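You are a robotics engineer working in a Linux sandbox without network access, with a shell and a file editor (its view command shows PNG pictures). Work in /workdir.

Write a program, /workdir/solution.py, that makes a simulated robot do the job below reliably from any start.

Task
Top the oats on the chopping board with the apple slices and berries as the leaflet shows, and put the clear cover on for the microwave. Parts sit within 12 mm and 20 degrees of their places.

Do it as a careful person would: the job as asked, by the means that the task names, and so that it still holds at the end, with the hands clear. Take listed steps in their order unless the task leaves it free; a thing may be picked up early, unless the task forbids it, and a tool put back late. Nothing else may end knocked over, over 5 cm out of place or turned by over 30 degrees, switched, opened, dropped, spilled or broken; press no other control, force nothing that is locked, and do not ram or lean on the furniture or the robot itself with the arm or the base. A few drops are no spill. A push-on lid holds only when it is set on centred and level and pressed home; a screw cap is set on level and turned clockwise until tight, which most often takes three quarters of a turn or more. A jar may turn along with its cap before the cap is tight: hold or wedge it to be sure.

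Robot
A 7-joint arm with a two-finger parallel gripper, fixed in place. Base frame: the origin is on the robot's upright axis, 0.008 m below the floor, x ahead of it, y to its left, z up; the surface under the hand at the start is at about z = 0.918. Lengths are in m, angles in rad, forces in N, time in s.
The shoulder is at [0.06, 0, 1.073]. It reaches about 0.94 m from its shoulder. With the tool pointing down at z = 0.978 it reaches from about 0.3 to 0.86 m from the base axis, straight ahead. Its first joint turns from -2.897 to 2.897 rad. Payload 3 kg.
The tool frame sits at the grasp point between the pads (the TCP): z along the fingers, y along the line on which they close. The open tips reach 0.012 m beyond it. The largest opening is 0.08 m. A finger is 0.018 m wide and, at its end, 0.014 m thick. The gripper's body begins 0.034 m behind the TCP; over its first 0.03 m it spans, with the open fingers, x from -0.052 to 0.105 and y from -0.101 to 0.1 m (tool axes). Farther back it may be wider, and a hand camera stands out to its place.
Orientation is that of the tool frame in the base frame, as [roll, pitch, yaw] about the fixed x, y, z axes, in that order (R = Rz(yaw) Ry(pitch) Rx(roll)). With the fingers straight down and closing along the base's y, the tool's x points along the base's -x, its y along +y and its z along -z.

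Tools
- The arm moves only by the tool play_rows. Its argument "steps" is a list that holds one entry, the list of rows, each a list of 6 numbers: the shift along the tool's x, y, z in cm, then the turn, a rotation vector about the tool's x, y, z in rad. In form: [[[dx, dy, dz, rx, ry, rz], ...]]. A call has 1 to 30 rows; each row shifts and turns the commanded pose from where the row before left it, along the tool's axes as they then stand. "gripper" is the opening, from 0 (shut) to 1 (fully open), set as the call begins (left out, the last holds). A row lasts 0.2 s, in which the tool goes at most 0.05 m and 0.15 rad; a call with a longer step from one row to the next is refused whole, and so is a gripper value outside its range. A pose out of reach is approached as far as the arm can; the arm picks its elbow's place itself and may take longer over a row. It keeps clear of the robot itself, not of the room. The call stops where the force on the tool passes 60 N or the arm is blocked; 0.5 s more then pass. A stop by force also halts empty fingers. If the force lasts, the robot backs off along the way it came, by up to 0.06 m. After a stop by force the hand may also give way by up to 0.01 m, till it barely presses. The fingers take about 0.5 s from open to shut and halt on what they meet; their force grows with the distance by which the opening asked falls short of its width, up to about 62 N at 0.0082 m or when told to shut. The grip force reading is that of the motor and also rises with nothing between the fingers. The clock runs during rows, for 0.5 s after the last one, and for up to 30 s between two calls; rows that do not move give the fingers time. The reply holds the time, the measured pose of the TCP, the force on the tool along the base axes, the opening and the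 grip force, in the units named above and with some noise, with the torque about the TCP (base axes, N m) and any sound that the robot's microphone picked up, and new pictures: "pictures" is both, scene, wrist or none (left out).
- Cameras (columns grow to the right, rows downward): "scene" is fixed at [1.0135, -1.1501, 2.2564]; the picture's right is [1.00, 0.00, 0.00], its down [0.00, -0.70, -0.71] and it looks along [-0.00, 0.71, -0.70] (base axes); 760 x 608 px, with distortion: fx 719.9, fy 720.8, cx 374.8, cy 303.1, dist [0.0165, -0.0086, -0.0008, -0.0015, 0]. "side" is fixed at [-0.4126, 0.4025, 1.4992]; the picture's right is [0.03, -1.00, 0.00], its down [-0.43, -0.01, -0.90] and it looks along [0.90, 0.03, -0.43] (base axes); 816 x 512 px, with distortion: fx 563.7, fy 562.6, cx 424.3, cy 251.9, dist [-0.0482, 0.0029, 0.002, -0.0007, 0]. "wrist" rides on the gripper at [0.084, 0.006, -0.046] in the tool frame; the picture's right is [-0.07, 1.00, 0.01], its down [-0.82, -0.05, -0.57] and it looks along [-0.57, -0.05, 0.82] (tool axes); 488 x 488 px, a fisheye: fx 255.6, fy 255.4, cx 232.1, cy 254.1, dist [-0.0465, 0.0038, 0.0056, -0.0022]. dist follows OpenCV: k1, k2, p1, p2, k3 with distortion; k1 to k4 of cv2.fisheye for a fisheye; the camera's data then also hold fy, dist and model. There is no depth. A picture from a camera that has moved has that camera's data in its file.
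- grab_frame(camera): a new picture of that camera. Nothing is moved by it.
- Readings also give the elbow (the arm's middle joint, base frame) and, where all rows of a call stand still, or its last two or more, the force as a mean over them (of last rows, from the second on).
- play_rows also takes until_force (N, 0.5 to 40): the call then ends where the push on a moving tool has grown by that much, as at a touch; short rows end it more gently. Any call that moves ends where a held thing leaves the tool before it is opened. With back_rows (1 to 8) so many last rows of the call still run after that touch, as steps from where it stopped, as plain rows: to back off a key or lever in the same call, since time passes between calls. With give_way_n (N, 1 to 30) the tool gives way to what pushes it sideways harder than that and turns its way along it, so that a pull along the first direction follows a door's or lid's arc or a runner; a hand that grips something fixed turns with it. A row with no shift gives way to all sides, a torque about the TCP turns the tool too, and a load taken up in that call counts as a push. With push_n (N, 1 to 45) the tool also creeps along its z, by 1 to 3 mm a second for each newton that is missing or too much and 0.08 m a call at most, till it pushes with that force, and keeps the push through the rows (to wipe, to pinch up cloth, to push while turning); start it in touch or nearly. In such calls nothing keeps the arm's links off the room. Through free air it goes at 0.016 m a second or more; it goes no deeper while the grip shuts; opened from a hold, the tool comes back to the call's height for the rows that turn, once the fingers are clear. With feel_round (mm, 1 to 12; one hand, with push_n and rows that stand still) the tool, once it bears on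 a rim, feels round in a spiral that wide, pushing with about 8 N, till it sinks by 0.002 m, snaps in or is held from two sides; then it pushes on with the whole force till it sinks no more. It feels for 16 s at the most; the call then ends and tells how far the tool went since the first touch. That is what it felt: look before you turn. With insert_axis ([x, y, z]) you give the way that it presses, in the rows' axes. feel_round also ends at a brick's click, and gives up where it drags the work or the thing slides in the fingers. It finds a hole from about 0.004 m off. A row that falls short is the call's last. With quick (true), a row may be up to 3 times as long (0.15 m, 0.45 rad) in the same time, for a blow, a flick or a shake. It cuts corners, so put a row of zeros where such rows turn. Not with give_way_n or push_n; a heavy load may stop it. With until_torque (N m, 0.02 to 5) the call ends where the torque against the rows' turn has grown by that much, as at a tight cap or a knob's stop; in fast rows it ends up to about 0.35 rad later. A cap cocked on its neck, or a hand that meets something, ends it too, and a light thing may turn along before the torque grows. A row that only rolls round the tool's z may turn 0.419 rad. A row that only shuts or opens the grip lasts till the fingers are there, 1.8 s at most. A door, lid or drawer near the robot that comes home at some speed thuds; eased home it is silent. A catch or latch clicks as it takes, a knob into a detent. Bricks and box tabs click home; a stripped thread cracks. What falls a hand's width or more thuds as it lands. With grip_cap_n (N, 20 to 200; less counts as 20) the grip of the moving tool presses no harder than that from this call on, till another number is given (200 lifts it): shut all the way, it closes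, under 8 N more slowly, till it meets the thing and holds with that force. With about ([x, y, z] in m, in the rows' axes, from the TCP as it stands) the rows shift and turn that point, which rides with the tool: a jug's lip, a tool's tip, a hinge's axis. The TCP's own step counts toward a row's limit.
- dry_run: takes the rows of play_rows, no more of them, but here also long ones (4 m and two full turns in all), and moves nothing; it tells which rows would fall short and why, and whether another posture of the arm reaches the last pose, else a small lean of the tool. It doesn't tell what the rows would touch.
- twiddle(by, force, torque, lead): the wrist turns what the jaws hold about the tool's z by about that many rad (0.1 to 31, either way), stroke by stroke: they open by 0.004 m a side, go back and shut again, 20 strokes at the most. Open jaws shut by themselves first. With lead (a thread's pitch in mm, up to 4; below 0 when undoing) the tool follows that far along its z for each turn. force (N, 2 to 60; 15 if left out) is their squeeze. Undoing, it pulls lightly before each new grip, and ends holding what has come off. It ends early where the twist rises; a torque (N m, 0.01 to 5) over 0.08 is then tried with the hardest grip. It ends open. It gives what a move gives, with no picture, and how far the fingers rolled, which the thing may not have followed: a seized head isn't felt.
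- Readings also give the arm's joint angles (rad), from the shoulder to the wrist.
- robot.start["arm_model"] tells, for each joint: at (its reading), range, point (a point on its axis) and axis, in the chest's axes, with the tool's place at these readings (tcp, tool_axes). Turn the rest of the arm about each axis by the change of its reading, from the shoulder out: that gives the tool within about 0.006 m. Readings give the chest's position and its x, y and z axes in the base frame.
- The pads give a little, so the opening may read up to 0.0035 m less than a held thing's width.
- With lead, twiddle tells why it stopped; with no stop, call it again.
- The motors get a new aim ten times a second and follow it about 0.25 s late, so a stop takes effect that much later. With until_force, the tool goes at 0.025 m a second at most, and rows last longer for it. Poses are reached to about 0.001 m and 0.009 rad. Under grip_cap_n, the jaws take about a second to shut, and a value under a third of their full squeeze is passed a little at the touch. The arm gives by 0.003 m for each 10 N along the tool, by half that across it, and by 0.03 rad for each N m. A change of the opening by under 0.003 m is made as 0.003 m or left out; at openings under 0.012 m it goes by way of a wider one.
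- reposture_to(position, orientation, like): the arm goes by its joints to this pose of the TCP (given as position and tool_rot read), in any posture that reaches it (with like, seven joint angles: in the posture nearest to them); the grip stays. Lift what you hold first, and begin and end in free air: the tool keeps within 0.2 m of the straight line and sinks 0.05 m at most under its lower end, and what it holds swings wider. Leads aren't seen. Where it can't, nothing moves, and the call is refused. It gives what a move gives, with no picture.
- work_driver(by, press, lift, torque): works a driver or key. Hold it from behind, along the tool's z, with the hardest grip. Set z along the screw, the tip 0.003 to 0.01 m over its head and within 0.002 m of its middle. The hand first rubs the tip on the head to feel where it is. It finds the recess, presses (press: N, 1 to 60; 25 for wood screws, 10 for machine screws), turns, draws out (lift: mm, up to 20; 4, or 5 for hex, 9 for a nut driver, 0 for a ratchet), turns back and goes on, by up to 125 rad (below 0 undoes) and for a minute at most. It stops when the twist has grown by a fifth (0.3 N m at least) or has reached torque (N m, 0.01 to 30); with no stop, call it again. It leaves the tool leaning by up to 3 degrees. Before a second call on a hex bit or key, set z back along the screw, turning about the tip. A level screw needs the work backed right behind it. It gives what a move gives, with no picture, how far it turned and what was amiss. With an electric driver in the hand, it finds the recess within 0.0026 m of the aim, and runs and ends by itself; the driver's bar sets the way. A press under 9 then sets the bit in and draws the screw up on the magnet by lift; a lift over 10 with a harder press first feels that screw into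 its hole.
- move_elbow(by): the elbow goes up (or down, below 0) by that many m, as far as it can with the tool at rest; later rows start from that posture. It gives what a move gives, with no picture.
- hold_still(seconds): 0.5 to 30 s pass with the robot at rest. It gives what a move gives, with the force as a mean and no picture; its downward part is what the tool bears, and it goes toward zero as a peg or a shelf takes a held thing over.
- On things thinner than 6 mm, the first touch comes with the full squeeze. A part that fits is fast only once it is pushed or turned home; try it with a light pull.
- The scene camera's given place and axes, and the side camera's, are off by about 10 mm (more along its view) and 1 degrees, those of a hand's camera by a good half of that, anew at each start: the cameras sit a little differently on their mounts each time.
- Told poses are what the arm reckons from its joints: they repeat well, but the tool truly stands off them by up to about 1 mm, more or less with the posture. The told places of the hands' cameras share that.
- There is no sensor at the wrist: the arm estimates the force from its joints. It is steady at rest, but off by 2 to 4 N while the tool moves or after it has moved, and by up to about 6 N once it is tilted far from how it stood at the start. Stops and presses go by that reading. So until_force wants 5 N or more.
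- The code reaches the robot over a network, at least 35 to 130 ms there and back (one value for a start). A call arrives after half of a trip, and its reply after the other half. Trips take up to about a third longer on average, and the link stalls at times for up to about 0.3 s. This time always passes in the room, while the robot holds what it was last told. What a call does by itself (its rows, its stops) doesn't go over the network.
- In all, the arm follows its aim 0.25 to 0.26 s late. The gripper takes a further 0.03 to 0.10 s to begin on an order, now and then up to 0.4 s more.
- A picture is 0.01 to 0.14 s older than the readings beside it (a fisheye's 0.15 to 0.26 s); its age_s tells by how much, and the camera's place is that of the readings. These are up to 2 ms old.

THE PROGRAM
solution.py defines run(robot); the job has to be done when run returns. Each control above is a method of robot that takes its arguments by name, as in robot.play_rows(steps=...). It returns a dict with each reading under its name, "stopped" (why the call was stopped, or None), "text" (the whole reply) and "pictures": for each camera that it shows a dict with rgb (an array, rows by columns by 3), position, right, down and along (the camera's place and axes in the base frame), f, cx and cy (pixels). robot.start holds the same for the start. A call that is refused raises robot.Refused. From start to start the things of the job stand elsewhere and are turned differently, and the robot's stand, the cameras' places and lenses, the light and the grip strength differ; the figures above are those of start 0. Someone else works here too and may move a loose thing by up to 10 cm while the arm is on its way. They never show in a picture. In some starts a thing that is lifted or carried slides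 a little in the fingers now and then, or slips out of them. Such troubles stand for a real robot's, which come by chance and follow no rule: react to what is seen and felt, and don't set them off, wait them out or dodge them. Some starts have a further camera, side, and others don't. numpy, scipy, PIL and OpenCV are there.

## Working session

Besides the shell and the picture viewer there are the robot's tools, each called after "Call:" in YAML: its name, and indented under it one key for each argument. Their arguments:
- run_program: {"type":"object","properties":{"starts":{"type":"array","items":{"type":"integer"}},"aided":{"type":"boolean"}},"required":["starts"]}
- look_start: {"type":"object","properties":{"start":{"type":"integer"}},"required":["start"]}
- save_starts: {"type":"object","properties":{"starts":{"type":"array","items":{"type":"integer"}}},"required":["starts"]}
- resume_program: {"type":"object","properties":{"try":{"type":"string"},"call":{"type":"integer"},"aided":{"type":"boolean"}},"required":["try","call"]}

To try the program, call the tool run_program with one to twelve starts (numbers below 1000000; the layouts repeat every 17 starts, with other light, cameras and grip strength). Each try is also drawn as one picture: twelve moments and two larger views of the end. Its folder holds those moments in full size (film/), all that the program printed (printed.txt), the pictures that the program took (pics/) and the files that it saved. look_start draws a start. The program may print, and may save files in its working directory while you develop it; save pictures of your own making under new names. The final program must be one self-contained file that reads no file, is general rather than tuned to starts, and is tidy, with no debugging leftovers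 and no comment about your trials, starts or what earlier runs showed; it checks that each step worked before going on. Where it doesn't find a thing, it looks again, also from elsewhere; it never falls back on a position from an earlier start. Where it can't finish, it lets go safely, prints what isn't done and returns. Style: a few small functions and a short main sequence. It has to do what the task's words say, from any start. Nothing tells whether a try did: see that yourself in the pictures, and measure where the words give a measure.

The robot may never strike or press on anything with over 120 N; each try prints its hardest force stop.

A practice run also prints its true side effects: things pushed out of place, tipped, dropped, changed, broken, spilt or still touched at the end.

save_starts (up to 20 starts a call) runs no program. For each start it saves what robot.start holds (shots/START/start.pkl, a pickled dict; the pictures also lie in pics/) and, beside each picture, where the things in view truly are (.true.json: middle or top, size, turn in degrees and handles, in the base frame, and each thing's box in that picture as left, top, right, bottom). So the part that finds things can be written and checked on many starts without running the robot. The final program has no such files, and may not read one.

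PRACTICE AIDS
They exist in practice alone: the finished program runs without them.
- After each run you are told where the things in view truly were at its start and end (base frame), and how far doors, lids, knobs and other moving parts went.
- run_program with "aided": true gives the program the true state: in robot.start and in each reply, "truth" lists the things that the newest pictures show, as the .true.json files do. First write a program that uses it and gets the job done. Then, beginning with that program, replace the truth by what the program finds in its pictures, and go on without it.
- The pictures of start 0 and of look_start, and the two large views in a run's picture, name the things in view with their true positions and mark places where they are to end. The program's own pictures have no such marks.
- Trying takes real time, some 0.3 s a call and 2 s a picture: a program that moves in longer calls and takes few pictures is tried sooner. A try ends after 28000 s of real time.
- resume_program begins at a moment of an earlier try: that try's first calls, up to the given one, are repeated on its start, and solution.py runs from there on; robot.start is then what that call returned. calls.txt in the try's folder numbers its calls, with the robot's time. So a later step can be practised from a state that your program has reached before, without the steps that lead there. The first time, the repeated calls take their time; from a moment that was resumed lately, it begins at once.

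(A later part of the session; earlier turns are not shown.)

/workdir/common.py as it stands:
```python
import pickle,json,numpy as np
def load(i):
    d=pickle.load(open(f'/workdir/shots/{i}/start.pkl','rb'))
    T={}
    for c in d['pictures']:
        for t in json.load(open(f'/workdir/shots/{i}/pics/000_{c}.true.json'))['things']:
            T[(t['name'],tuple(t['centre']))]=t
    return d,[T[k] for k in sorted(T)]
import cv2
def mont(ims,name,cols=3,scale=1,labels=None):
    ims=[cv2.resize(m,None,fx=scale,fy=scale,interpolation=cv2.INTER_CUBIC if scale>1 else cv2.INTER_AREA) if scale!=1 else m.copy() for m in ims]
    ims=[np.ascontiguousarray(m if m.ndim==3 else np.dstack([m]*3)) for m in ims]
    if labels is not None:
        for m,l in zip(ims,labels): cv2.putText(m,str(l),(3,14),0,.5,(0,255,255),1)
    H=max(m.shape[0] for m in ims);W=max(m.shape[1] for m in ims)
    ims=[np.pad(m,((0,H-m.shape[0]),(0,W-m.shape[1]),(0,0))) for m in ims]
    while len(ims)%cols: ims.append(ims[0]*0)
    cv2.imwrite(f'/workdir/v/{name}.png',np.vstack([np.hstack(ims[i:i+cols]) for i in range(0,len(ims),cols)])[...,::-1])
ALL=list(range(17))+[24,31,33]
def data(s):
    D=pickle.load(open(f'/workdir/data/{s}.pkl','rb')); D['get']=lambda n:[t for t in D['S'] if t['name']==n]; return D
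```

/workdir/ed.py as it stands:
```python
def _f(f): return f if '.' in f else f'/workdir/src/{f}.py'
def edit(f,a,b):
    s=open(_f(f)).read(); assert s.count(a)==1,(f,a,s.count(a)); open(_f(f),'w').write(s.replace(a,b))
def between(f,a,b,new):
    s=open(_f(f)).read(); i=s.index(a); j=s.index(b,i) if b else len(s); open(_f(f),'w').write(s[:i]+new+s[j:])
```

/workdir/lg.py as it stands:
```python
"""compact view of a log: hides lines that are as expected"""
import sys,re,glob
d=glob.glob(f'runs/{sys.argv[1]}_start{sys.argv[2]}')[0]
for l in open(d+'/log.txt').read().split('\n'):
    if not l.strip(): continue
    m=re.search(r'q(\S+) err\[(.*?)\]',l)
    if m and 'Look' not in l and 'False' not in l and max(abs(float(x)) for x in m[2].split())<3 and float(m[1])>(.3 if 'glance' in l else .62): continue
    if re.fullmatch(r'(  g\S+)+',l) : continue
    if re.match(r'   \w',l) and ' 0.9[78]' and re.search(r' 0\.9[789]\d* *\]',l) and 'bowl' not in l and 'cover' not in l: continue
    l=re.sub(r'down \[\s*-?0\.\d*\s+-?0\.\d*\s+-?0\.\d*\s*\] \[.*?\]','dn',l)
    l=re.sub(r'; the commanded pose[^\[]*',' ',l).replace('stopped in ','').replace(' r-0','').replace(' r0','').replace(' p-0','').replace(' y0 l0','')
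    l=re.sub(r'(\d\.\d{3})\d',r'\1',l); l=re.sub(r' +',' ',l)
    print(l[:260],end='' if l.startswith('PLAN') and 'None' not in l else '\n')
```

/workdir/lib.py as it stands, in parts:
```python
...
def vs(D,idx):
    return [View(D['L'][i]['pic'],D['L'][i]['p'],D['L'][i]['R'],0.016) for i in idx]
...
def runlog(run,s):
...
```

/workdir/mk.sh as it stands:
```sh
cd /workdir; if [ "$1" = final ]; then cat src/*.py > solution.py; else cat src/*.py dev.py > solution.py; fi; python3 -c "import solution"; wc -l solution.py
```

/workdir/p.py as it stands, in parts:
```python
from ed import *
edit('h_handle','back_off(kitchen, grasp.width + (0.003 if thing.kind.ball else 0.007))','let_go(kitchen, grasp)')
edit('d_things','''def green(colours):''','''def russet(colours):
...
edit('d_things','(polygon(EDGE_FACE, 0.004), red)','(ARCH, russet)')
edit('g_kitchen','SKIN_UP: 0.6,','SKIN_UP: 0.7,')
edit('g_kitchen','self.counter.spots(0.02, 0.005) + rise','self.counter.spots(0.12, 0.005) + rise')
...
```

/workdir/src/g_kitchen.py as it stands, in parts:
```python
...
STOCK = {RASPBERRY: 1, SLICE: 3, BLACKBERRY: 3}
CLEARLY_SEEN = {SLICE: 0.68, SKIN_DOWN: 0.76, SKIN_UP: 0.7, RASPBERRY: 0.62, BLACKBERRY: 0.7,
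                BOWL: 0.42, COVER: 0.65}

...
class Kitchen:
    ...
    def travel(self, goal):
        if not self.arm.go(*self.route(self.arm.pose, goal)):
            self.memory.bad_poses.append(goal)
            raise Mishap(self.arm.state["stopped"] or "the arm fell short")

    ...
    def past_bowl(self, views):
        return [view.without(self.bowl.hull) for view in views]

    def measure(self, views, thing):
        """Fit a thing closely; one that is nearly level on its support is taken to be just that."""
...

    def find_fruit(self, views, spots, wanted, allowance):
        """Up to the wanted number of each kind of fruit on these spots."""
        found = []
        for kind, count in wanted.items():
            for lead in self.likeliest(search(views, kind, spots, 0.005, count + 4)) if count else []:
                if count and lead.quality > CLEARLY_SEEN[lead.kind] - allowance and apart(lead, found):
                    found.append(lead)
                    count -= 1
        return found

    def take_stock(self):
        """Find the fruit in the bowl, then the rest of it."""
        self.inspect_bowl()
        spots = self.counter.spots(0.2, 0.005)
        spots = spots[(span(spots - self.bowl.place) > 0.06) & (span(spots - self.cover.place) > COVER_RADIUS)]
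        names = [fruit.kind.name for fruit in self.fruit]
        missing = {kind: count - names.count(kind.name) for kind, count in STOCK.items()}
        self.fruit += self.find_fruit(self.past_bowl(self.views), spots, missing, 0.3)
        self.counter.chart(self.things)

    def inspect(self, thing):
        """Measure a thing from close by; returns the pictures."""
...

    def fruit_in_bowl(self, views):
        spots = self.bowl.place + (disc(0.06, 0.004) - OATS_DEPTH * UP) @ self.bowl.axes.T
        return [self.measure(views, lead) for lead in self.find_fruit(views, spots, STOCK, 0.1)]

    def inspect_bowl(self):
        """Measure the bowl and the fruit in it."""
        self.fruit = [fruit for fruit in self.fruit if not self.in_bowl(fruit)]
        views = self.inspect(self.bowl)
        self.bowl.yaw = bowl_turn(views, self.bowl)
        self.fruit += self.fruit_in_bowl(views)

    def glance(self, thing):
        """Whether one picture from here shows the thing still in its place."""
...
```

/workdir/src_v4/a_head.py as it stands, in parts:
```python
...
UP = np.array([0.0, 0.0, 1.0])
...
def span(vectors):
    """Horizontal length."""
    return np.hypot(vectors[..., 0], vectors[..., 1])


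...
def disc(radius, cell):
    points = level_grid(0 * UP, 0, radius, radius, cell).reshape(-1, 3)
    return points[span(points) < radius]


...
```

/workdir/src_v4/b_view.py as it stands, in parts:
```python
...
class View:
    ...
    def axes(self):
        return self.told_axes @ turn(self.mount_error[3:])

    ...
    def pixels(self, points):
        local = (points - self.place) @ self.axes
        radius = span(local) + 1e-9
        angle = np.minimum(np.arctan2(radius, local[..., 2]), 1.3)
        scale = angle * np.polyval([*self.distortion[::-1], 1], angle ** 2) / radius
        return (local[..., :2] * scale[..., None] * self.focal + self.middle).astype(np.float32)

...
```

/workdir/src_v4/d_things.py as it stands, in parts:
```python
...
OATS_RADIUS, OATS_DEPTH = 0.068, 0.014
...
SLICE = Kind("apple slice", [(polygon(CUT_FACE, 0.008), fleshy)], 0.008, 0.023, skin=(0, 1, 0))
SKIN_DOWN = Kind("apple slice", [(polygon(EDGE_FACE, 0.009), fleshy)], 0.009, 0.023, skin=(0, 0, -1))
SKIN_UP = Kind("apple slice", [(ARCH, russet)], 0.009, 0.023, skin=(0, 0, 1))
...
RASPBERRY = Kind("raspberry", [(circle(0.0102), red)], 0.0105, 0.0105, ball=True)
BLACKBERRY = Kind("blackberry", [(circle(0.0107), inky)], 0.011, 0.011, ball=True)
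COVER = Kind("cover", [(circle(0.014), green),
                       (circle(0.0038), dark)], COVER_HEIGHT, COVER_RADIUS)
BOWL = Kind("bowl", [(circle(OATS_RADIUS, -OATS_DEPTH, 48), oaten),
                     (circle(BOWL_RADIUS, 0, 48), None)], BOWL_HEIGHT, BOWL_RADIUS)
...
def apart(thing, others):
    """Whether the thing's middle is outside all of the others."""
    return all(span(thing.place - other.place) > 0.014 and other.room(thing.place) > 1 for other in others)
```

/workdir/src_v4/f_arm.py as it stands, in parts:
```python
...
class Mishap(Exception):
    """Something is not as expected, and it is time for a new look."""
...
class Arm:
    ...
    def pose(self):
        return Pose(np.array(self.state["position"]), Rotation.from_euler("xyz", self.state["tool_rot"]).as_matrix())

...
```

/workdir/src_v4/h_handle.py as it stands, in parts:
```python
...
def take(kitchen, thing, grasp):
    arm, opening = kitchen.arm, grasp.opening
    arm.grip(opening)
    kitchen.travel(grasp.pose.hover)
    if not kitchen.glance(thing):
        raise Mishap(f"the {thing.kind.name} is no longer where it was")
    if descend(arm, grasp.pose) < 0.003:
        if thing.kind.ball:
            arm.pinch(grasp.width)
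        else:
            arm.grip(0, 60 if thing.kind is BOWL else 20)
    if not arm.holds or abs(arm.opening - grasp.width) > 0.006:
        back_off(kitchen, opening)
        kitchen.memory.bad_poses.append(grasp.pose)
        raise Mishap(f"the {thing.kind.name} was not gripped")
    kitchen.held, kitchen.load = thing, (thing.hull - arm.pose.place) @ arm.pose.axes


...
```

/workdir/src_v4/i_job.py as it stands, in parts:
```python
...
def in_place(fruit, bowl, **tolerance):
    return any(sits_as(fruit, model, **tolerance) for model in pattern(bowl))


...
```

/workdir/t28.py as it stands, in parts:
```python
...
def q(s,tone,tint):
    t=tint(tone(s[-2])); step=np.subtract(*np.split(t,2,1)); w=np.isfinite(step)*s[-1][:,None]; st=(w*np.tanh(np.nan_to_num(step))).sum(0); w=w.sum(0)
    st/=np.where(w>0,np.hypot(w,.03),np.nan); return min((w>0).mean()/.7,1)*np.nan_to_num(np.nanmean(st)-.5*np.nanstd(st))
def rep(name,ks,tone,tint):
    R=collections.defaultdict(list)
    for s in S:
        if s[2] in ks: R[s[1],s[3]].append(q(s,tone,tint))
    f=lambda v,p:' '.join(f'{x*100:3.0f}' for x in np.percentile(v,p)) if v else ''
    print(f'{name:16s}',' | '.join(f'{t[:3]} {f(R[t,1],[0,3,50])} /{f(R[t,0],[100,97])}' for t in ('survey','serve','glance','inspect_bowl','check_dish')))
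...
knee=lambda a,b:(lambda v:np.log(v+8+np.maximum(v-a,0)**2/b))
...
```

```bash
cd /workdir; python3 lg.py 037 116 | cut -c1-260
```

```text
SURVEY 34 0.900 51 
 bowl [0.473 0.439 0.981] y329 l0 q0.85 
 cover [0.321 0.580 0.980] q0.80 
 raspb [0.434 0.637 0.911 ] q0.85 
 apple [0.625 0.473 0.908] y320 l0 q0.97 
 apple(skinup) [0.264 0.339 0.909] y111 l0 q0.75 
 black [0.663 0.341 0.911] q0.94 
 black [0.564 0.562 0.911] q0.82 
 black [0.469 0.616 0.911] q0.65
PLAN 35 t 274.4 bowl [0.547 0.438 0.983] h-91 r-11 w47 wd0.004 sl0.018 c0.00 -> [0.537 0.368 0.983] h-91 r-11 w51 g22.0>22.3@0.1 B dn g0.0>4.1@59.6 g22.0>22.0@0.0
PLAN 77 t 343.7 apple slice [0.263 0.338 0.915] h-159 p-9 w-38 wd0.046 sl0.013 c0.46 -> [0.563 0.311 0.930] h135 p57 w-77 dn g0.0>44.1@16.8 STOP 92 row 2: the held thing left the tool [0.601, 0.272, 0.984] [-2.2, -0.1, 0.8] 0.034 0.1
 g53.0>53.4@0.2 g0.0>0.0@2.0 g53.0>52.5@0.0Looking again: row 2: the held thing left the tool 
SURVEY 134 0.901 51 
 bowl [0.465 0.368 0.982] y329 l0 q0.81 
 cover [0.321 0.580 0.981] q0.81 
 raspb [0.434 0.637 0.911] q0.87 
 apple [0.559 0.291 0.923] y97 l0 q0.98 
 apple [0.625 0.473 0.909] y321 l0 q0.97 
 black [0.663 0.341 0.912] q0.93 
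 black [0.564 0.561 0.912] q0.81 
 black [0.470 0.615 0.912] q0.64
PLAN 146 t 496.9 apple slice [0.560 0.287 0.931] h-84 p-17 w66 wd0.018 sl0.013 c0.79 -> [0.430 0.369 0.985] h-1 p-17 w134 dn g0.0>17.7@17.4 B dn B SLID[-2. 1. 3.] g25.0>24.6@0.1 g0.0>0.0@46.2 g25.0>24.9@0.0
PLAN 185 t 551.6 apple slice [0.626 0.473 0.918] h50 p26 w190 wd0.046 sl0.013 c1.12 -> [0.476 0.512 0.933] h-45 p26 w84 dn g0.0>44.4@16.3 dn g53.0>53.4@0.0 g0.0>0.0@4.8 g53.0>53.4@0.1
PLAN 228 t 614.2 apple slice [0.477 0.514 0.930] h46 p-9 w175 wd0.018 sl0.013 c0.10 -> [0.485 0.333 0.984] h119 p-9 w-99 dn g0.0>17.7@16.7 B dn B g25.0>24.6@0.1 g0.0>0.0@45.9 g25.0>24.9@0.1
PLAN 269 t 682.2 raspberry [0.435 0.638 0.919] h-135 p9 w-15 wd0.021 sl0.006 c1.97 -> [0.611 0.426 0.934] h-0 p9 w142 dn g25.7>24.9@0.0 g22.5>22.0@0.1 g27.0>27.0@0.1 g24.6>24.1@0.1 g21.7>20.9@0.1 g25.9>26.1@0.1 g23.7>22.9@0.1 g20.5>20.3@1.6 dn g24.0>24.1@0.1
PLAN 306 t 739.3 raspberry [0.609 0.427 0.929] h-15 w127 wd0.021 sl0.013 c0.23 -> [0.457 0.369 0.983] h-9 w128 dn g27.0>27.3@0.0 g24.9>24.1@0.0 g21.7>21.2@0.0 g26.2>26.1@0.0 g23.7>23.2@0.1 g20.8>20.3@0.7 g25.3>25.2@0.0 g22.8>22.3@0.1 g19.9>19.7@2.0 B dn B g24.
PLAN 349 t 808.1 blackberry [0.663 0.340 0.916] h-60 w91 wd0.022 sl0.013 c0.01 -> [0.443 0.406 0.984] h-61 w72 dn g28.0>27.5@0.0 g25.1>24.6@0.0 g22.2>21.7@0.5 g26.7>26.7@0.1 g24.3>23.8@0.1 g21.4>20.9@1.6 B dn B g25.0>24.9@0.0
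PLAN 391 t 864.4 blackberry [0.470 0.615 0.916] h-120 w4 wd0.022 sl0.013 c0.24 -> [0.442 0.330 0.984] h-121 w18 glance99 False black [0.47 0.616 0.912] q0.05 err[2. 2.7 1.1] tilt0 grip 0.035 0.0
Looking again: the blackberry is no longer where it was.
SURVEY 434 0.900 50 
 bowl [0.465 0.369 0.981] y329 l0 q0.75 
 cover [0.321 0.579 0.980] q0.79 
 black [0.564 0.561 0.911] q0.83 
 black [0.469 0.615 0.911] q0.72
 m119 black [0.469 0.615 0.911] q0.69 err[1.5 1.4 0.7] tilt0Looking again: the blackberry is not where it was seen.
SURVEY 480 0.900 50 
 bowl [0.465 0.368 0.981] y329 l0 q0.75 
 cover [0.320 0.579 0.980] q0.80 
 black [0.564 0.562 0.911] q0.78 
 black [0.469 0.615 0.911] q0.50
 m139 black [0.469 0.614 0.911] q0.68 err[1.1 0.8 0.5] tilt0Looking again: the blackberry is not where it was seen.
SURVEY 529 0.900 50 
 bowl [0.464 0.367 0.981] y330 l0 q0.78 
 cover [0.321 0.578 0.980] q0.78 
 black [0.564 0.561 0.911] q0.80 
 black [0.183 0.668 0.911] q0.42
PLAN 542 t 1175.5 blackberry [0.560 0.558 0.917] h-135 p-9 w-3 wd0.022 sl0.013 c0.93 -> [0.440 0.326 0.985] h-120 p-9 w19 dn g28.0>28.1@0.1 g25.7>24.9@0.1 g22.5>22.0@0.8 B dn B g25.0>25.2@0.1
 m168 black [0.172 0.676 0.911] q0.25 err[-295.3 62.6 0.8] tilt0Looking again: the blackberry is not where it was seen.
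SURVEY 622 0.900 50 
 bowl [0.465 0.368 0.981] y329 l0 q0.75 
 cover [0.321 0.579 0.980] q0.78 
 black [0.455 0.296 0.911] q0.43
 m188 black [0.453 0.299 0.911] q0.38 err[ 9.7 -30.6 -65.9] tilt129Looking again: the blackberry is not where it was seen.
SURVEY 668 0.900 50 
 bowl [0.464 0.368 0.981] y330 l0 q0.74 
 cover [0.321 0.579 0.980] q0.76 
 black [0.469 0.616 0.911] q0.42
PLAN 681 t 1431.5 blackberry [0.469 0.615 0.915] h-120 w4 wd0.022 sl0.013 c0.31 -> [0.508 0.368 0.983] h-180 w-39 glance209 True black [0.470 0.614 0.911] q0.25 err[2.7 0.8 0.4] tilt0 grip 0.035 0.1
 dn g28.0>28.1@0.1 g25.7>25.2@0.1 g22.8>22.0@0.0 g27.0>27.0@0.1 g24.6>24.1@0.1 g21.7>21.2@0.7 g26.2>26.4@0.0 g24.0>23.2@0.1 g20.8>20.6@2.1 B dn B g25.0>24.9@0.0
PLAN 723 t 1489.8 cover [0.321 0.580 0.975] h-75 w39 wd0.028 sl0.02 c0.00 -> [0.464 0.368 1.036] h-106 w32 dn g0.0>24.9@16.1 B dn g35.0>34.8@0.1
 m222 apple [0.485 0.333 0.975] y298 l0 q0.60 err[-0.5 0. 1.4] tilt0The oats are topped and covered.
```

```bash
cd /workdir; export OMP_NUM_THREADS=1 OPENBLAS_NUM_THREADS=1; cat > t39.py <<'E'
from lib import *
run,s=sys.argv[1:3]; p=np.array(eval(sys.argv[3])); idx=eval(sys.argv[4]); h=int(sys.argv[5]) if len(sys.argv)>5 else 60
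D=runlog(run,s); V=vs(D,idx); ims=[]
for v in V:
    c=v.pixels(p).astype(int); im=np.pad(v.rgb,((200,200),(200,200),(0,0))); c=np.clip(c,-100,588)+200
    ims.append(im[c[1]-h:c[1]+h,c[0]-h:c[0]+h])
mont(ims,'crop',min(len(ims),5),300/(2*h),list(idx))
E
python3 t39.py 037 116 "[0.468,0.614,0.911]" "[95,96,97,98,116,117,118,136,137,208]"
```

```text
(no output)
```

View /workdir/v/crop.png

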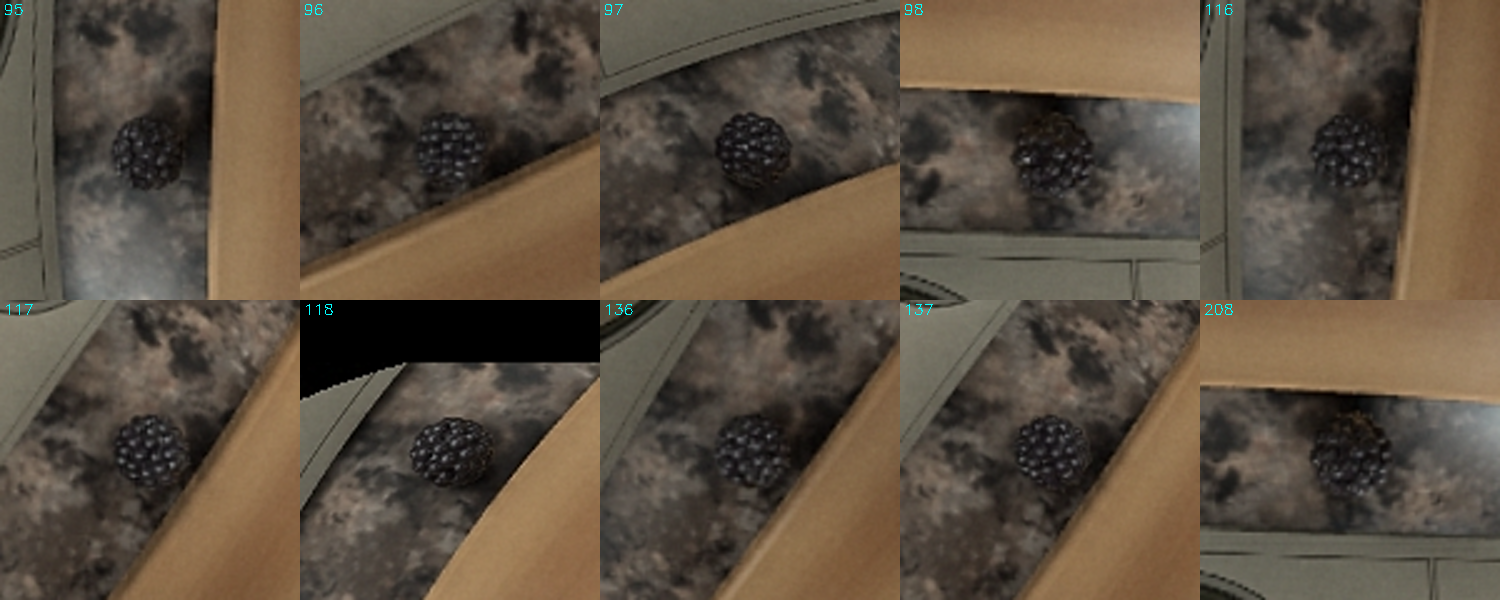

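```bash
cd /workdir; export OMP_NUM_THREADS=1 OPENBLAS_NUM_THREADS=1; cat t26.py; python3 t26.py 034 036 037; cat t27.py; cat t28.py | head -60
```

```text
import re,glob,numpy as np,collections,sys
R=collections.defaultdict(list)
for f in sum([glob.glob(f'runs/{r}_*/log.txt') for r in sys.argv[1:]],[]):
    cov=False
    for l in open(f):
        if l.startswith('PLAN'): cov=' cover ' in l
        if l.startswith('SURVEY'): cov=False
        m=re.match(r'  m(\d+) (\S+) \[(.*?)\] y\S+ l(\d+) q(\S+) err\[(.*?)\]',l)
        if not m: continue
        z=float(m[3].split()[2]); e=np.linalg.norm([float(x) for x in m[6].split()])
        where='cov' if cov else '' if m[2] in('bowl','cover') else 'in' if z>.962 else 'out'
        R[m[2],where,'true' if e<14 else 'FALSE'].append((float(m[5]),f[5:8]+'_'+f[14:17],e))
for k in sorted(R):
    v=sorted(R[k]); q=[x[0] for x in v]; ex=v[:3] if k[2]=='true' else v[:-4:-1]
    print(*k,len(q),np.percentile(q,[1,5,50]).round(2),[x[:2] for x in ex],'err',np.percentile([x[2] for x in v],[50,99,100]).round(1) if k[2]=='true' else '')
apple cov true 22 [0.59 0.59 0.69] [(0.59, '034_202'), (0.59, '036_220'), (0.6, '037_116')] err [1.5 2.  2.1]
apple in true 617 [0.65 0.68 0.8 ] [(0.63, '034_203'), (0.64, '034_203'), (0.64, '034_203')] err [1.2 2.4 2.6]
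apple out FALSE 6 [0.17 0.18 0.29] [(0.63, '034_201'), (0.51, '034_116'), (0.32, '034_116')] err 
apple out true 224 [0.87 0.93 0.99] [(0.78, '034_201'), (0.86, '036_203'), (0.87, '034_204')] err [1.4 2.3 2.4]
apple(skin) out FALSE 1 [0.62 0.62 0.62] [(0.62, '034_116')] err 
apple(skin) out true 8 [0.86 0.87 0.93] [(0.86, '034_206'), (0.9, '034_203'), (0.91, '034_203')] err [1.5 2.4 2.4]
apple(skinup) out FALSE 1 [0.3 0.3 0.3] [(0.3, '034_116')] err 
apple(skinup) out true 2 [0.52 0.54 0.68] [(0.52, '034_116'), (0.85, '037_116')] err [2.2 3.2 3.2]
black cov true 17 [0.58 0.59 0.71] [(0.58, '034_206'), (0.59, '034_200'), (0.59, '036_203')] err [0.9 2.2 2.3]
black in true 73 [0.81 0.94 1.  ] [(0.77, '034_111'), (0.82, '034_111'), (0.92, '034_111')] err [1.2 2.9 4.3]
black out FALSE 2 [0.25 0.26 0.32] [(0.38, '037_116'), (0.25, '037_116')] err 
black out true 220 [0.68 0.74 1.  ] [(0.68, '034_203'), (0.68, '034_203'), (0.68, '037_116')] err [1.9 2.7 2.8]
bowl  true 340 [0.64 0.73 0.85] [(0.58, '036_118'), (0.63, '036_118'), (0.63, '036_118')] err [1.1 2.1 2.8]
bowl cov true 1 [0.81 0.81 0.81] [(0.81, '034_201')] err [1. 1. 1.]
cover  true 12 [0.95 0.95 0.96] [(0.95, '034_206'), (0.95, '036_118'), (0.95, '036_203')] err [1.2 1.7 1.8]
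cover cov true 11 [0.91 0.93 0.96] [(0.91, '036_118'), (0.95, '036_203'), (0.95, '036_220')] err [0.9 2.1 2.1]
raspb cov true 1 [0.95 0.95 0.95] [(0.95, '034_201')] err [0.2 0.2 0.2]
raspb in true 49 [0.84 0.85 0.91] [(0.83, '036_118'), (0.85, '034_111'), (0.85, '034_202')] err [1.  1.8 1.8]
raspb out true 13 [0.85 0.86 0.91] [(0.85, '034_111'), (0.86, '034_206'), (0.86, '036_118')] err [1.1 1.7 1.7]
"""collect true and false candidates from logged surveys and close-ups"""
from lib import *
import lib
from multiprocessing import Pool
cv2.setNumThreads(1)
RUNS=[('031',111),('033',215),('033',207),('033',209),('033',205),('033',208),('033',202),('033',217),('031',117),('031',116),('031',118)]+[('026',x) for x in (102,104,105,106,109,110)]+[('027',x) for x in (103,107,108,112,113,114,115)]
def groups(D):
    L=D['L']; G=[]; i=0
    while i<len(L):
        if L[i]['tag'][-1]=='find_board':
            j=i
            while j<len(L) and L[j]['tag'][-1] in('find_board','survey_views') and not (j>i and L[j]['tag'][-1]=='find_board' and L[j-1]['tag'][-1]=='survey_views'): j+=1
            G.append(('survey',list(range(i,j)))); i=j
        elif all(l['tag'][-1]=='look_round' for l in L[i:i+3]) and i+2<len(L):
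            G.append((L[i]['tag'][0],[i,i+1,i+2])); i+=3
        else:
            if L[i]['tag'][-1]=='glance': G.append(('glance',[i]))
            i+=1
    return G
def trues(D,idx): return [true_thing(t) for t in truth_in(D,idx) if t['name'] in KIND]
def is_true(t,T): return any(x.kind.name==t.kind.name and np.linalg.norm(x.place-t.place)<.016 for x,_ in T)
def other(t,T): return not all(apart(t,[x]) for x,_ in T if x.kind not in(BOWL,COVER) and (x.kind is RASPBERRY or x.kind.name==t.kind.name))
def one(a):
    D=runlog(*a); out=[]; ns=nb=0
    for tag,idx in groups(D):
        T=trues(D,idx); B=[t for t,_ in T if t.kind is BOWL]; hide=B[0].hull if B and tag in('survey','serve','glance') else None
        if tag=='survey':
            ns+=1
            if ns>(5 if a[1]==111 else 1): continue
        if tag=='inspect_bowl':
            nb+=1
            if nb%3 or nb>(24 if a[1]==111 else 9): continue
        V=vs(D,idx); W=V if hide is None else [v.without(hide) for v in V]; C=[]
        lens=np.mean([v.place for v in V],0); F=[t for t,tl in T if t.kind not in(BOWL,COVER) and (t.kind.ball or not 8<tl<80)]
        if tag=='survey':
            c=Counter(V); View.mount_error=D['fix']; sp=c.spots(.2,.005); cv=[t for t,_ in T if t.kind is COVER][0]
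            sp=sp[(span(sp-B[0].place)>.06)&(span(sp-cv.place)>.081)]
            C=[t for k in STOCK for t in search(W,k,sp,.005,12)]; F=[t for t in F if t.place[2]<.962]
        elif tag in('inspect_bowl','check_dish') and B:
            sp=B[0].place+disc(.06,.004)-OATS_DEPTH*UP; C=[t for k in STOCK for t in search(W,k,sp,.005,7)]; F=[t for t in F if t.place[2]>.962]
        elif tag in('serve','glance') and F:
            f=min(F,key=lambda t:span(t.place-(lens if tag=='serve' else D['L'][idx[0]]['p']))); F=[f]*int(f.place[2]<.962)
        else: continue
        R=[(fit(W,t,(.0015,),free=False),1) for t in F]+[(t,0) for t in C if not is_true(t,T) and not other(t,T)]
        out.append((a,tag,idx,hide,[(KS.index(t.kind),np.r_[t.place,t.lean,t.yaw],ok) for t,ok in R]))
    return out
KS=[SLICE,SKIN_DOWN,SKIN_UP,RASPBERRY,BLACKBERRY]
if __name__=='__main__':
    with Pool(2) as p: pickle.dump(sum(p.map(one,RUNS,1),[]),open('data/cands.pkl','wb'))
"""rescore stored candidates with variants"""
from t27 import *
import lib,collections,os
def sample(V,kind,pose,margin=.0025):
    o=kind.outlines[0][0]; n=np.cross(np.roll(o,-1,0)-np.roll(o,1,0),UP); n*=margin/span(n)[:,None]; P=np.r_[o-n,o+n]; low=.45*(len(V)>1); C=[];W=[]
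    for v in V:
        s=v.place-pose[:3]; s/=np.linalg.norm(s)
        if s[2]>low+.03:
            ax=facing(s[None])[0] if kind.ball else turn(pose[3:]*[1,1,0])@turn(pose[3:]*UP)
            C.append(v.colours((pose[:3]+P@ax.T)[None])[0]); W.append((s[2]-low)**2)
    return np.exp(np.array(C))-8,np.array(W)
if not os.path.exists('data/samples.pkl'):
    S=[];cur=None
    for a,tag,idx,hide,R in pickle.load(open('data/cands.pkl','rb')):
        if a!=cur: D=runlog(*a); cur=a
        V=vs(D,idx); V=V if hide is None else [v.without(hide) for v in V]
        S+=[(a[1],tag,k,ok,pose,*sample(V,KS[k],pose)) for k,pose,ok in R]
    pickle.dump([s for s in S if len(s[-1])],open('data/samples.pkl','wb'))
S=pickle.load(open('data/samples.pkl','rb'))
def q(s,tone,tint):
    t=tint(tone(s[-2])); step=np.subtract(*np.split(t,2,1)); w=np.isfinite(step)*s[-1][:,None]; st=(w*np.tanh(np.nan_to_num(step))).sum(0); w=w.sum(0)
    st/=np.where(w>0,np.hypot(w,.03),np.nan); return min((w>0).mean()/.7,1)*np.nan_to_num(np.nanmean(st)-.5*np.nanstd(st))
def rep(name,ks,tone,tint):
    R=collections.defaultdict(list)
    for s in S:
        if s[2] in ks: R[s[1],s[3]].append(q(s,tone,tint))
    f=lambda v,p:' '.join(f'{x*100:3.0f}' for x in np.percentile(v,p)) if v else ''
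    print(f'{name:16s}',' | '.join(f'{t[:3]} {f(R[t,1],[0,3,50])} /{f(R[t,0],[100,97])}' for t in ('survey','serve','glance','inspect_bowl','check_dish')))
plain=lambda v:np.log(v+8)
knee=lambda a,b:(lambda v:np.log(v+8+np.maximum(v-a,0)**2/b))
if __name__=='__main__':
  for k,t in ((0,4.9),(3,4.9),(6,4.9),(10,5.1),(3,4.6)): rep(f'black {k},{t}',[4],plain,lambda c:c@[-8.5,-5.5,13]-k*np.maximum(c[...,2]-t,0))
  for n,tone in (('plain',plain),('180/60',knee(180,60)),('200/15',knee(200,15))):
    for w in ([-2,6,-1],[-2,7,-3],[-1,7,-4]): rep(f'{n} {w}'.replace(', ',','),[0,1],tone,lambda c:c@w)
  rep('skinup',[2],plain,red); rep('rasp',[3],plain,red)
```

```bash
cd /workdir; export OMP_NUM_THREADS=1 OPENBLAS_NUM_THREADS=1; python3 - <<'E'
from t28 import *
rep('black',[4],knee(180,60),inky)
E
grep -h "black \[" runs/0[23]*/log.txt | grep "^  m" | python3 -c "
import sys,re,numpy as np
v=[]
for l in sys.stdin:
    m=re.match(r'  m(\d+) (\S+) \[(.*?)\] y\S+ l(\d+) q(\S+) err\[(.*?)\]',l)
    if m and np.linalg.norm([float(x) for x in m[6].split()])>14: v.append((float(m[5]),m[3]))
print(sorted(v)[::-1][:12])"; grep "black" runs/034_start203/log.txt | grep "q0.6" | head -3
```

```text
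black            sur  66  83  96 / 73  64 | ser   0  80 100 / | gla   0  46  99 / | ins  86  88  99 / 50  44 | che  32  34  61 / 45  43
[(0.55, '0.4079 0.5272 1.0015'), (0.53, '0.41   0.5341 0.9959'), (0.52, '0.3902 0.5392 0.9957'), (0.5, '0.392  0.5402 0.9959'), (0.42, '0.2526 0.9096 0.9292'), (0.41, '0.4315 0.7686 0.9297'), (0.38, '0.4537 0.2994 0.9111'), (0.38, '0.2156 0.8851 0.9293'), (0.37, '0.3851 0.8464 0.9287'), (0.25, '0.1727 0.6766 0.9118')]
   black [0.5304 0.5931 0.9159] y0 l0 q0.66
   black [0.5421 0.6084 0.9162] y0 l0 q0.67
  m285 black [0.5631 0.6993 0.9167] y0 l0 q0.68 err[ 0.1  0.3 -0.3] tilt0Looking again: the blackberry is not where it was seen.
```

```bash
cd /workdir; export OMP_NUM_THREADS=1 OPENBLAS_NUM_THREADS=1; python3 - <<'E'
from t28 import *
rep('slice',[0],knee(180,60),fleshy);rep('down',[1],knee(180,60),fleshy);rep('rasp',[3],knee(180,60),red)
E
python3 t26.py 036 | grep "apple in"; python3 t39.py 036 203 "[0.48,0.19,0.96]" "[75,76,77]" 130
```

```text
slice            sur  87  90  96 / 56  52 | ser  80  91  97 / | gla  64  75  97 / | ins  65  74  93 / 47  40 | che  28  33  58 / 47  40
down             sur  93  93  96 / 58  56 | ser  92  92  95 / | gla  95  96  99 / | ins  / 50  41 | che  / 41  40
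rasp             sur  71  74  79 / 42  32 | ser  80  81  90 / | gla  72  76  88 / | ins  82  84  89 / 19   9 | che -14 -12  -4 /  8   7
apple in true 81 [0.76 0.81 0.93] [(0.73, '036_203'), (0.77, '036_203'), (0.78, '036_220')] err [1.2 2.1 2.1]
```

View /workdir/v/crop.png

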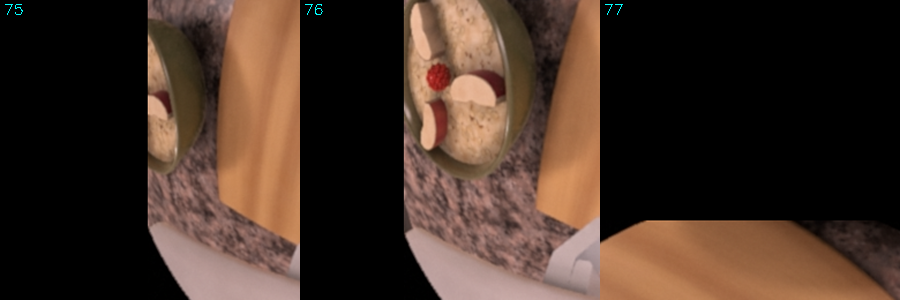

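```bash
cd /workdir; export OMP_NUM_THREADS=1 OPENBLAS_NUM_THREADS=1; python3 - <<'E'
from ed import *
edit('g_kitchen','''CLEARLY_SEEN = {SLICE: 0.68, SKIN_DOWN: 0.76, SKIN_UP: 0.7, RASPBERRY: 0.62, BLACKBERRY: 0.7,
                BOWL: 0.42, COVER: 0.65}''','''CLEARLY_SEEN = {SLICE: 0.68, SKIN_DOWN: 0.76, SKIN_UP: 0.68, RASPBERRY: 0.6, BLACKBERRY: 0.58,
                BOWL: 0.42, COVER: 0.65}''')
edit('g_kitchen','def find_fruit(self, views, spots, wanted, allowance):','def find_fruit(self, views, spots, wanted, credible):')
edit('g_kitchen','if count and lead.quality > CLEARLY_SEEN[lead.kind] - allowance and apart(lead, found):','if count and credible(lead) and apart(lead, found):')
edit('g_kitchen','self.fruit += self.find_fruit(self.past_bowl(self.views), spots, missing, 0.3)','''self.fruit += self.find_fruit(self.past_bowl(self.views), spots, missing,
                                      lambda lead: lead.quality > CLEARLY_SEEN[lead.kind] - 0.3)''')
between('g_kitchen','    def fruit_in_bowl','    def inspect_bowl','''    def fruit_in_bowl(self, views):
        def credible(lead):
            return lead.quality > (0.4 if lead.kind is SLICE and in_place(lead, self.bowl) else 0.58)

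        spots = self.bowl.place + (disc(0.06, 0.004) - OATS_DEPTH * UP) @ self.bowl.axes.T
        return [self.measure(views, lead) for lead in self.find_fruit(views, spots, STOCK, credible)]

''')
edit('h_handle','''    if not kitchen.glance(thing):
        raise Mishap(f"the {thing.kind.name} is no longer where it was")
''','''    if not kitchen.glance(thing):
        before = thing.place
        kitchen.inspect(thing)
        if span(thing.place - before) > 0.0025:
            raise Mishap(f"the {thing.kind.name} is no longer where it was")
        kitchen.travel(grasp.pose.hover)
''')
E
sh mk.sh; python3 t8.py $(seq 0 8) > /tmp/a.txt 2>&1 & cd /workdir; python3 t8.py $(seq 9 16) > /tmp/b.txt 2>&1; wait; cat /tmp/a.txt /tmp/b.txt | cut -c1-220
```

```text
1498 solution.py
0: BOWL 0.0 by 0.027 | a-aside 0.5 | a 0.4+0.2<3,1> | a 0.1+0.2 | r 0.2+0.8<4,1> | b 0.0+0.2 | b 0.1+0.2 | b 0.0+0.2 t89
1: a 0.0+0.3 | a 0.4+0.2<4,1> | a 0.5+0.2<6,1> | r 0.8(h-149 p-17 w-8 wd21)+0.5<4,1> | b 0.1+0.2 | b 0.0+0.2 | b 0.0+0.2 t82
2: a 0.3+0.2 | a-aside 1.0(h-147 p9 w-10 wd44) | a-aside 0.7(h-94 p-17 w50 wd44) | r 0.2+0.8<5,1> | b 0.0+0.2 | b 0.6+0.2 | b 0.0+0.2 t85
3: BOWL 0.0 by 0.076 | a 0.1+0.2 | a 0.0+0.2 | a 0.8(h-18 p34 w124 wd18)+0.4<11,1> | r 0.9(h-1 p-17 w149 wd21)+0.5<4,1> | b 0.4+0.2 | b 0.0+0.2 | b 0.0+0.2 t59
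4: a-aside 0.0 | a-aside 0.3 | a 0.1+0.3 | r 0.2+0.8<4,1> | b 0.0+0.2 | b 0.0+0.2 | b 0.0+0.2 t118
5: BOWL 0.0 by 0.057 | a 0.0+0.2 | a-aside 0.4 | a 1.6(h173 p26 w-25 wd18)+0.2<15,1> | r 0.2+0.8<5,1> | b 0.5+0.2<3,1> | b 0.1+0.2 | b 0.0+0.2 t91
6: BOWL 0.0 by 0.053 | a 0.4+0.2 | a-aside 1.1(h43 p17 w189 wd44) | a-aside 1.3(h-139 p-0 w-7 wd44) | r 0.3+0.8<4,1> | b 0.0+0.2 | b 0.5+0.2 | b 0.0+0.2 t51
7: a 0.0+0.5 | a-aside 0.1 | a-aside 0.7(h18 p-9 w163 wd44) | r 0.9(h117 p34 w-89 wd21)+0.5<5,1> | b 0.0+0.2 | b 0.1+0.2 | b 0.0+0.2 t53
8: a 0.1+0.2<5,2> | a 0.0+0.2 | a-aside 0.6 | r 0.2+0.8<4,1> | b 0.0+0.2 | b 0.0+0.2 | b 0.3+0.2<5,1> t44
9: BOWL 0.0 by 0.089 | a-aside 0.7(h160 p43 w-67 wd18) | a-aside 0.2 | a 0.0+0.2 | r 0.3+0.9<4,1> | b 0.0+0.2 | b 0.2+0.2 | b 0.0+0.2 t89
10: BOWL 0.0 by 0.055 | a 0.0+0.2 | a 0.0+0.2 | a 0.3+0.2<3,1> | r 0.2+0.8<4,1> | b 0.0+0.2 | b 0.5+0.2<7,1> | b 0.4+0.2 t79
11: a-aside NONE
      apple slice r0.787 inset0.019 bowl0.128 leaf0.052 ('h65 p9 w202', 0.044, (9.0, 3.8, 0.4, 1.0, -0.2, 4.6))
 | a-aside 0.3 | a 0.5+0.3 | r 0.2+0.8<5,1> | b 0.1+0.2 | b 0.0+0.2 | b 0.0+0.2 t93
12: a-aside 0.5 | a 0.1+0.2 | a 0.4+0.2<3,1> | r 0.8(h14 p17 w157 wd21)+0.6<6,1> | b 0.1+0.2 | b 0.0+0.2 | b 0.0+0.2 t76
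13: BOWL 0.0 by 0.074 | a 0.5+0.2<4,1> | a-aside 0.0 | a 0.0+0.2 | r 0.2+0.8<4,1> | b 0.0+0.2 | b 0.0+0.2 | b 0.0+0.2 t83
14: [q blackberry 0.60] | BOWL 0.0 by 0.089 | a-aside 0.8(h31 p43 w148 wd46) | a-aside 0.1 | a 0.3+0.2 | r-aside 1.5(h-131 p9 w-11 wd21) | b 0.6(h-131 p-9 w1 wd22)+0.2<5,1> | b 0.0+0.2 | b 0.3+0.2 t39
15: a 0.0+0.2<5,2> | a 0.0+0.2 | a 0.0+0.6 | r-aside 1.0(h-104 p-9 w34 wd21) | b 0.0+0.2 | b 0.0+0.2 | b 0.0+0.2 t45
16: BOWL 0.0 by 0.027 | a 1.0(h-141 p9 w-7 wd18)+0.2<4,1> | a-aside 1.7(h-143 p-0 w-7 wd41) | a-aside 0.1 | r 0.2+0.8<4,1> | b 0.0+0.2 | b 0.0+0.2 | b 0.1+0.2 t65
```

Call:
run_program:
  starts: [300,301,302,303,304,305]
  aided: true

```text
start 300: the program ran to its end; ended at 704 s after 456 calls; force stops 0; side effects: none; picture: runs/038_start300/film.png
truly, at the start (base frame, m): oat bowl middle [0.556, 0.438, 0.966], turned -34.0 degrees; apple slice middle [0.631, 0.541, 0.94], turned -6.0 degrees; blackberry middle [0.708, 0.399, 0.943], turned 70.0 degrees; apple slice middle [0.756, 0.441, 0.94], turned 136.0 degrees; blackberry middle [0.486, 0.326, 0.928], turned -41.0 degrees; apple slice middle [0.43, 0.419, 0.94], turned -29.0 degrees; blackberry middle [0.588, 0.283, 0.943], turned 29.0 degrees; raspberry middle [0.704, 0.271, 0.943], turned 86.0 degrees; microwave cover middle [0.444, 0.581, 0.965], turned -85.0 degrees; apple middle [0.278, 0.637, 0.95], turned -155.0 degrees; pot holder middle [0.19, 0.789, 0.921], its own corners [[0.047, 0.797, 0.921], [0.165, 0.651, 0.92], [0.326, 0.781, 0.921], [0.208, 0.927, 0.921]], 100% lying open; chopping board middle [0.568, 0.454, 0.925], turned -44.0 degrees
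truly, at the end (base frame, m): oat bowl middle [0.52, 0.426, 0.966], turned -34.0 degrees; apple slice middle [0.538, 0.39, 0.993], turned -64.0 degrees; blackberry middle [0.495, 0.389, 0.996], turned 52.0 degrees; apple slice middle [0.542, 0.46, 0.993], turned 56.0 degrees; blackberry middle [0.563, 0.423, 0.996], turned 76.0 degrees; apple slice middle [0.481, 0.428, 0.993], turned 176.0 degrees; blackberry middle [0.501, 0.465, 0.996], turned 71.0 degrees; raspberry middle [0.516, 0.427, 0.996], turned 179.0 degrees; microwave cover middle [0.519, 0.43, 1.023], turned -93.0 degrees; chopping board middle [0.568, 0.454, 0.925], turned -44.0 degrees; apple middle [0.278, 0.637, 0.95], turned -155.0 degrees; leaflet middle [0.643, 0.741, 1.048], turned -44.0 degrees
truly, parts that move: kitchen scale tare button slides from 0 (shut) to 2 (open) mm: -0 at the start, -0 to -0 on the way, -0 at the end
The oats are topped and covered.

start 301: the program ran to its end; ended at 815 s after 491 calls; force stops 0; side effects: none; picture: runs/038_start301/film.png
truly, at the start (base frame, m): oat bowl middle [0.55, 0.551, 0.949], turned -143.0 degrees; apple slice middle [0.653, 0.304, 0.909], turned 62.0 degrees; blackberry middle [0.525, 0.366, 0.926], turned -100.0 degrees; apple slice middle [0.685, 0.38, 0.923], turned 109.0 degrees; blackberry middle [0.573, 0.342, 0.926], turned 20.0 degrees; apple slice middle [0.476, 0.462, 0.923], turned -119.0 degrees; blackberry middle [0.51, 0.413, 0.926], turned -55.0 degrees; raspberry middle [0.701, 0.493, 0.926], turned 44.0 degrees; microwave cover middle [0.381, 0.586, 0.948], turned -81.0 degrees; chopping board middle [0.512, 0.53, 0.908], turned -41.0 degrees
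truly, at the end (base frame, m): oat bowl middle [0.55, 0.551, 0.949], turned -143.0 degrees; apple slice middle [0.566, 0.591, 0.976], turned 67.0 degrees; blackberry middle [0.524, 0.586, 0.979], turned -62.0 degrees; apple slice middle [0.574, 0.519, 0.976], turned -53.0 degrees; blackberry middle [0.593, 0.556, 0.979], turned -49.0 degrees; apple slice middle [0.508, 0.547, 0.976], turned -174.0 degrees; blackberry middle [0.532, 0.511, 0.979], turned -63.0 degrees; raspberry middle [0.552, 0.549, 0.979], turned 23.0 degrees; microwave cover middle [0.548, 0.554, 1.006], turned -105.0 degrees; chopping board middle [0.512, 0.53, 0.908], turned -41.0 degrees; leaflet middle [0.571, 0.82, 1.034], turned -41.0 degrees; apple middle [0.217, 0.692, 0.933], turned -109.0 degrees
Looking again: the apple slice is not where it was seen. / Looking again: the raspberry was not gripped. / The oats are topped and covered.

start 302: the program ran to its end; ended at 608 s after 390 calls; force stops 0; side effects: none; picture: runs/038_start302/film.png
truly, at the start (base frame, m): oat bowl middle [0.456, 0.307, 0.946], turned 39.0 degrees; apple slice middle [0.548, 0.451, 0.925], turned 51.0 degrees; blackberry middle [0.586, 0.258, 0.929], turned -6.0 degrees; apple slice middle [0.612, 0.522, 0.925], turned -71.0 degrees; blackberry middle [0.682, 0.249, 0.929], turned -136.0 degrees; apple slice middle [0.771, 0.275, 0.925], turned 50.0 degrees; blackberry middle [0.636, 0.186, 0.929], turned -150.0 degrees; raspberry middle [0.618, 0.399, 0.928], turned 2.0 degrees; microwave cover middle [0.371, 0.507, 0.95], turned 20.0 degrees
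truly, at the end (base frame, m): oat bowl middle [0.502, 0.337, 0.951], turned 39.0 degrees; apple slice middle [0.54, 0.342, 0.978], turned 9.0 degrees; blackberry middle [0.518, 0.378, 0.982], turned 92.0 degrees; apple slice middle [0.489, 0.3, 0.978], turned -111.0 degrees; blackberry middle [0.458, 0.33, 0.982], turned 173.0 degrees; apple slice middle [0.476, 0.369, 0.978], turned 128.0 degrees; blackberry middle [0.53, 0.302, 0.982], turned -96.0 degrees; raspberry middle [0.5, 0.335, 0.981], turned -147.0 degrees; microwave cover middle [0.503, 0.337, 1.008], turned -1.0 degrees; chopping board middle [0.546, 0.421, 0.911], turned -52.0 degrees; apple middle [0.287, 0.636, 0.937], turned -139.0 degrees; leaflet middle [0.667, 0.697, 1.043], turned -51.0 degrees
truly, parts that move: kitchen scale tare button slides from 0 (shut) to 2 (open) mm: -0 at the start, -0 to -0 on the way, -0 at the end
The oats are topped and covered.

start 303: the program ran to its end; ended at 784 s after 539 calls; force stops 0; side effects: none; picture: runs/038_start303/film.png
truly, at the start (base frame, m): oat bowl middle [0.474, 0.44, 0.947], turned -32.0 degrees; apple slice middle [0.286, 0.422, 0.909], turned 123.0 degrees; blackberry middle [0.563, 0.563, 0.911], turned -101.0 degrees; apple slice middle [0.63, 0.479, 0.908], turned -38.0 degrees; blackberry middle [0.663, 0.341, 0.911], turned -77.0 degrees; apple slice middle [0.485, 0.26, 0.908], turned 33.0 degrees; blackberry middle [0.468, 0.614, 0.911], turned 60.0 degrees; raspberry middle [0.434, 0.637, 0.911], turned -11.0 degrees; microwave cover middle [0.321, 0.58, 0.946], turned 180.0 degrees
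truly, at the end (base frame, m): oat bowl middle [0.42, 0.4, 0.947], turned -32.0 degrees; apple slice middle [0.377, 0.401, 0.974], turned 177.0 degrees; blackberry middle [0.463, 0.398, 0.977], turned -148.0 degrees; apple slice middle [0.442, 0.364, 0.974], turned -63.0 degrees; blackberry middle [0.4, 0.439, 0.978], turned -79.0 degrees; apple slice middle [0.442, 0.434, 0.974], turned 57.0 degrees; blackberry middle [0.396, 0.361, 0.978], turned 73.0 degrees; raspberry middle [0.417, 0.401, 0.977], turned 113.0 degrees; microwave cover middle [0.42, 0.403, 1.005], turned 150.0 degrees; chopping board middle [0.435, 0.474, 0.907], turned -40.0 degrees; apple middle [0.155, 0.628, 0.933], turned -55.0 degrees; leaflet middle [0.489, 0.767, 1.037], turned -40.0 degrees
truly, parts that move: kitchen scale tare button slides from 0 (shut) to 2 (open) mm: -0 at the start, -0 to -0 on the way, -0 at the end
The oats are topped and covered.

start 304: the program ran to its end; ended at 516 s after 341 calls; force stops 0; side effects: none; picture: runs/038_start304/film.png
truly, at the start (base frame, m): oat bowl middle [0.494, 0.453, 0.96], turned -39.0 degrees; apple slice middle [0.382, 0.396, 0.929], turned 26.0 degrees; blackberry middle [0.632, 0.423, 0.937], turned -135.0 degrees; apple slice middle [0.619, 0.256, 0.934], turned -121.0 degrees; blackberry middle [0.545, 0.245, 0.922], turned 2.0 degrees; apple slice middle [0.584, 0.302, 0.934], turned 92.0 degrees; blackberry middle [0.702, 0.381, 0.937], turned -7.0 degrees; raspberry middle [0.655, 0.535, 0.922], turned -103.0 degrees; microwave cover middle [0.335, 0.588, 0.959], turned 2.0 degrees
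truly, at the end (base frame, m): oat bowl middle [0.494, 0.453, 0.96], turned -39.0 degrees; apple slice middle [0.507, 0.415, 0.987], turned -70.0 degrees; blackberry middle [0.465, 0.418, 0.99], turned -69.0 degrees; apple slice middle [0.453, 0.459, 0.987], turned 171.0 degrees; blackberry middle [0.536, 0.446, 0.99], turned -66.0 degrees; apple slice middle [0.52, 0.484, 0.987], turned 51.0 degrees; blackberry middle [0.478, 0.493, 0.99], turned 14.0 degrees; raspberry middle [0.495, 0.448, 0.989], turned -76.0 degrees; microwave cover middle [0.494, 0.453, 1.017], turned -7.0 degrees; chopping board middle [0.491, 0.474, 0.919], turned -39.0 degrees; apple middle [0.202, 0.639, 0.944], turned -129.0 degrees; leaflet middle [0.517, 0.758, 1.044], turned -36.0 degrees
truly, parts that move: kitchen scale tare button slides from 0 (shut) to 2 (open) mm: -0 at the start, -0 to -0 on the way, -0 at the end
The oats are topped and covered.

start 305: the program ran to its end; ended at 805 s after 519 calls; force stops 0; side effects: none; picture: runs/038_start305/film.png
truly, at the start (base frame, m): oat bowl middle [0.482, 0.233, 0.947], turned -153.0 degrees; apple slice middle [0.417, 0.363, 0.928], turned 38.0 degrees; blackberry middle [0.596, 0.457, 0.932], turned -81.0 degrees; apple slice middle [0.597, 0.52, 0.914], turned 94.0 degrees; blackberry middle [0.526, 0.439, 0.932], turned 28.0 degrees; apple slice middle [0.752, 0.329, 0.915], turned -128.0 degrees; blackberry middle [0.533, 0.592, 0.917], turned 122.0 degrees; raspberry middle [0.62, 0.401, 0.931], turned -82.0 degrees; microwave cover middle [0.358, 0.496, 0.953], turned -83.0 degrees
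truly, at the end (base frame, m): oat bowl middle [0.438, 0.219, 0.939], turned -153.0 degrees; apple slice middle [0.461, 0.253, 0.967], turned 57.0 degrees; blackberry middle [0.482, 0.216, 0.97], turned -159.0 degrees; apple slice middle [0.398, 0.221, 0.967], turned 177.0 degrees; blackberry middle [0.419, 0.257, 0.97], turned 55.0 degrees; apple slice middle [0.456, 0.183, 0.967], turned 117.0 degrees; blackberry middle [0.412, 0.18, 0.97], turned 134.0 degrees; raspberry middle [0.435, 0.219, 0.969], turned -167.0 degrees; microwave cover middle [0.438, 0.219, 0.997], turned -120.0 degrees; chopping board middle [0.48, 0.46, 0.913], turned -48.0 degrees
Looking again: the apple slice was not gripped. / The oats are topped and covered.
```

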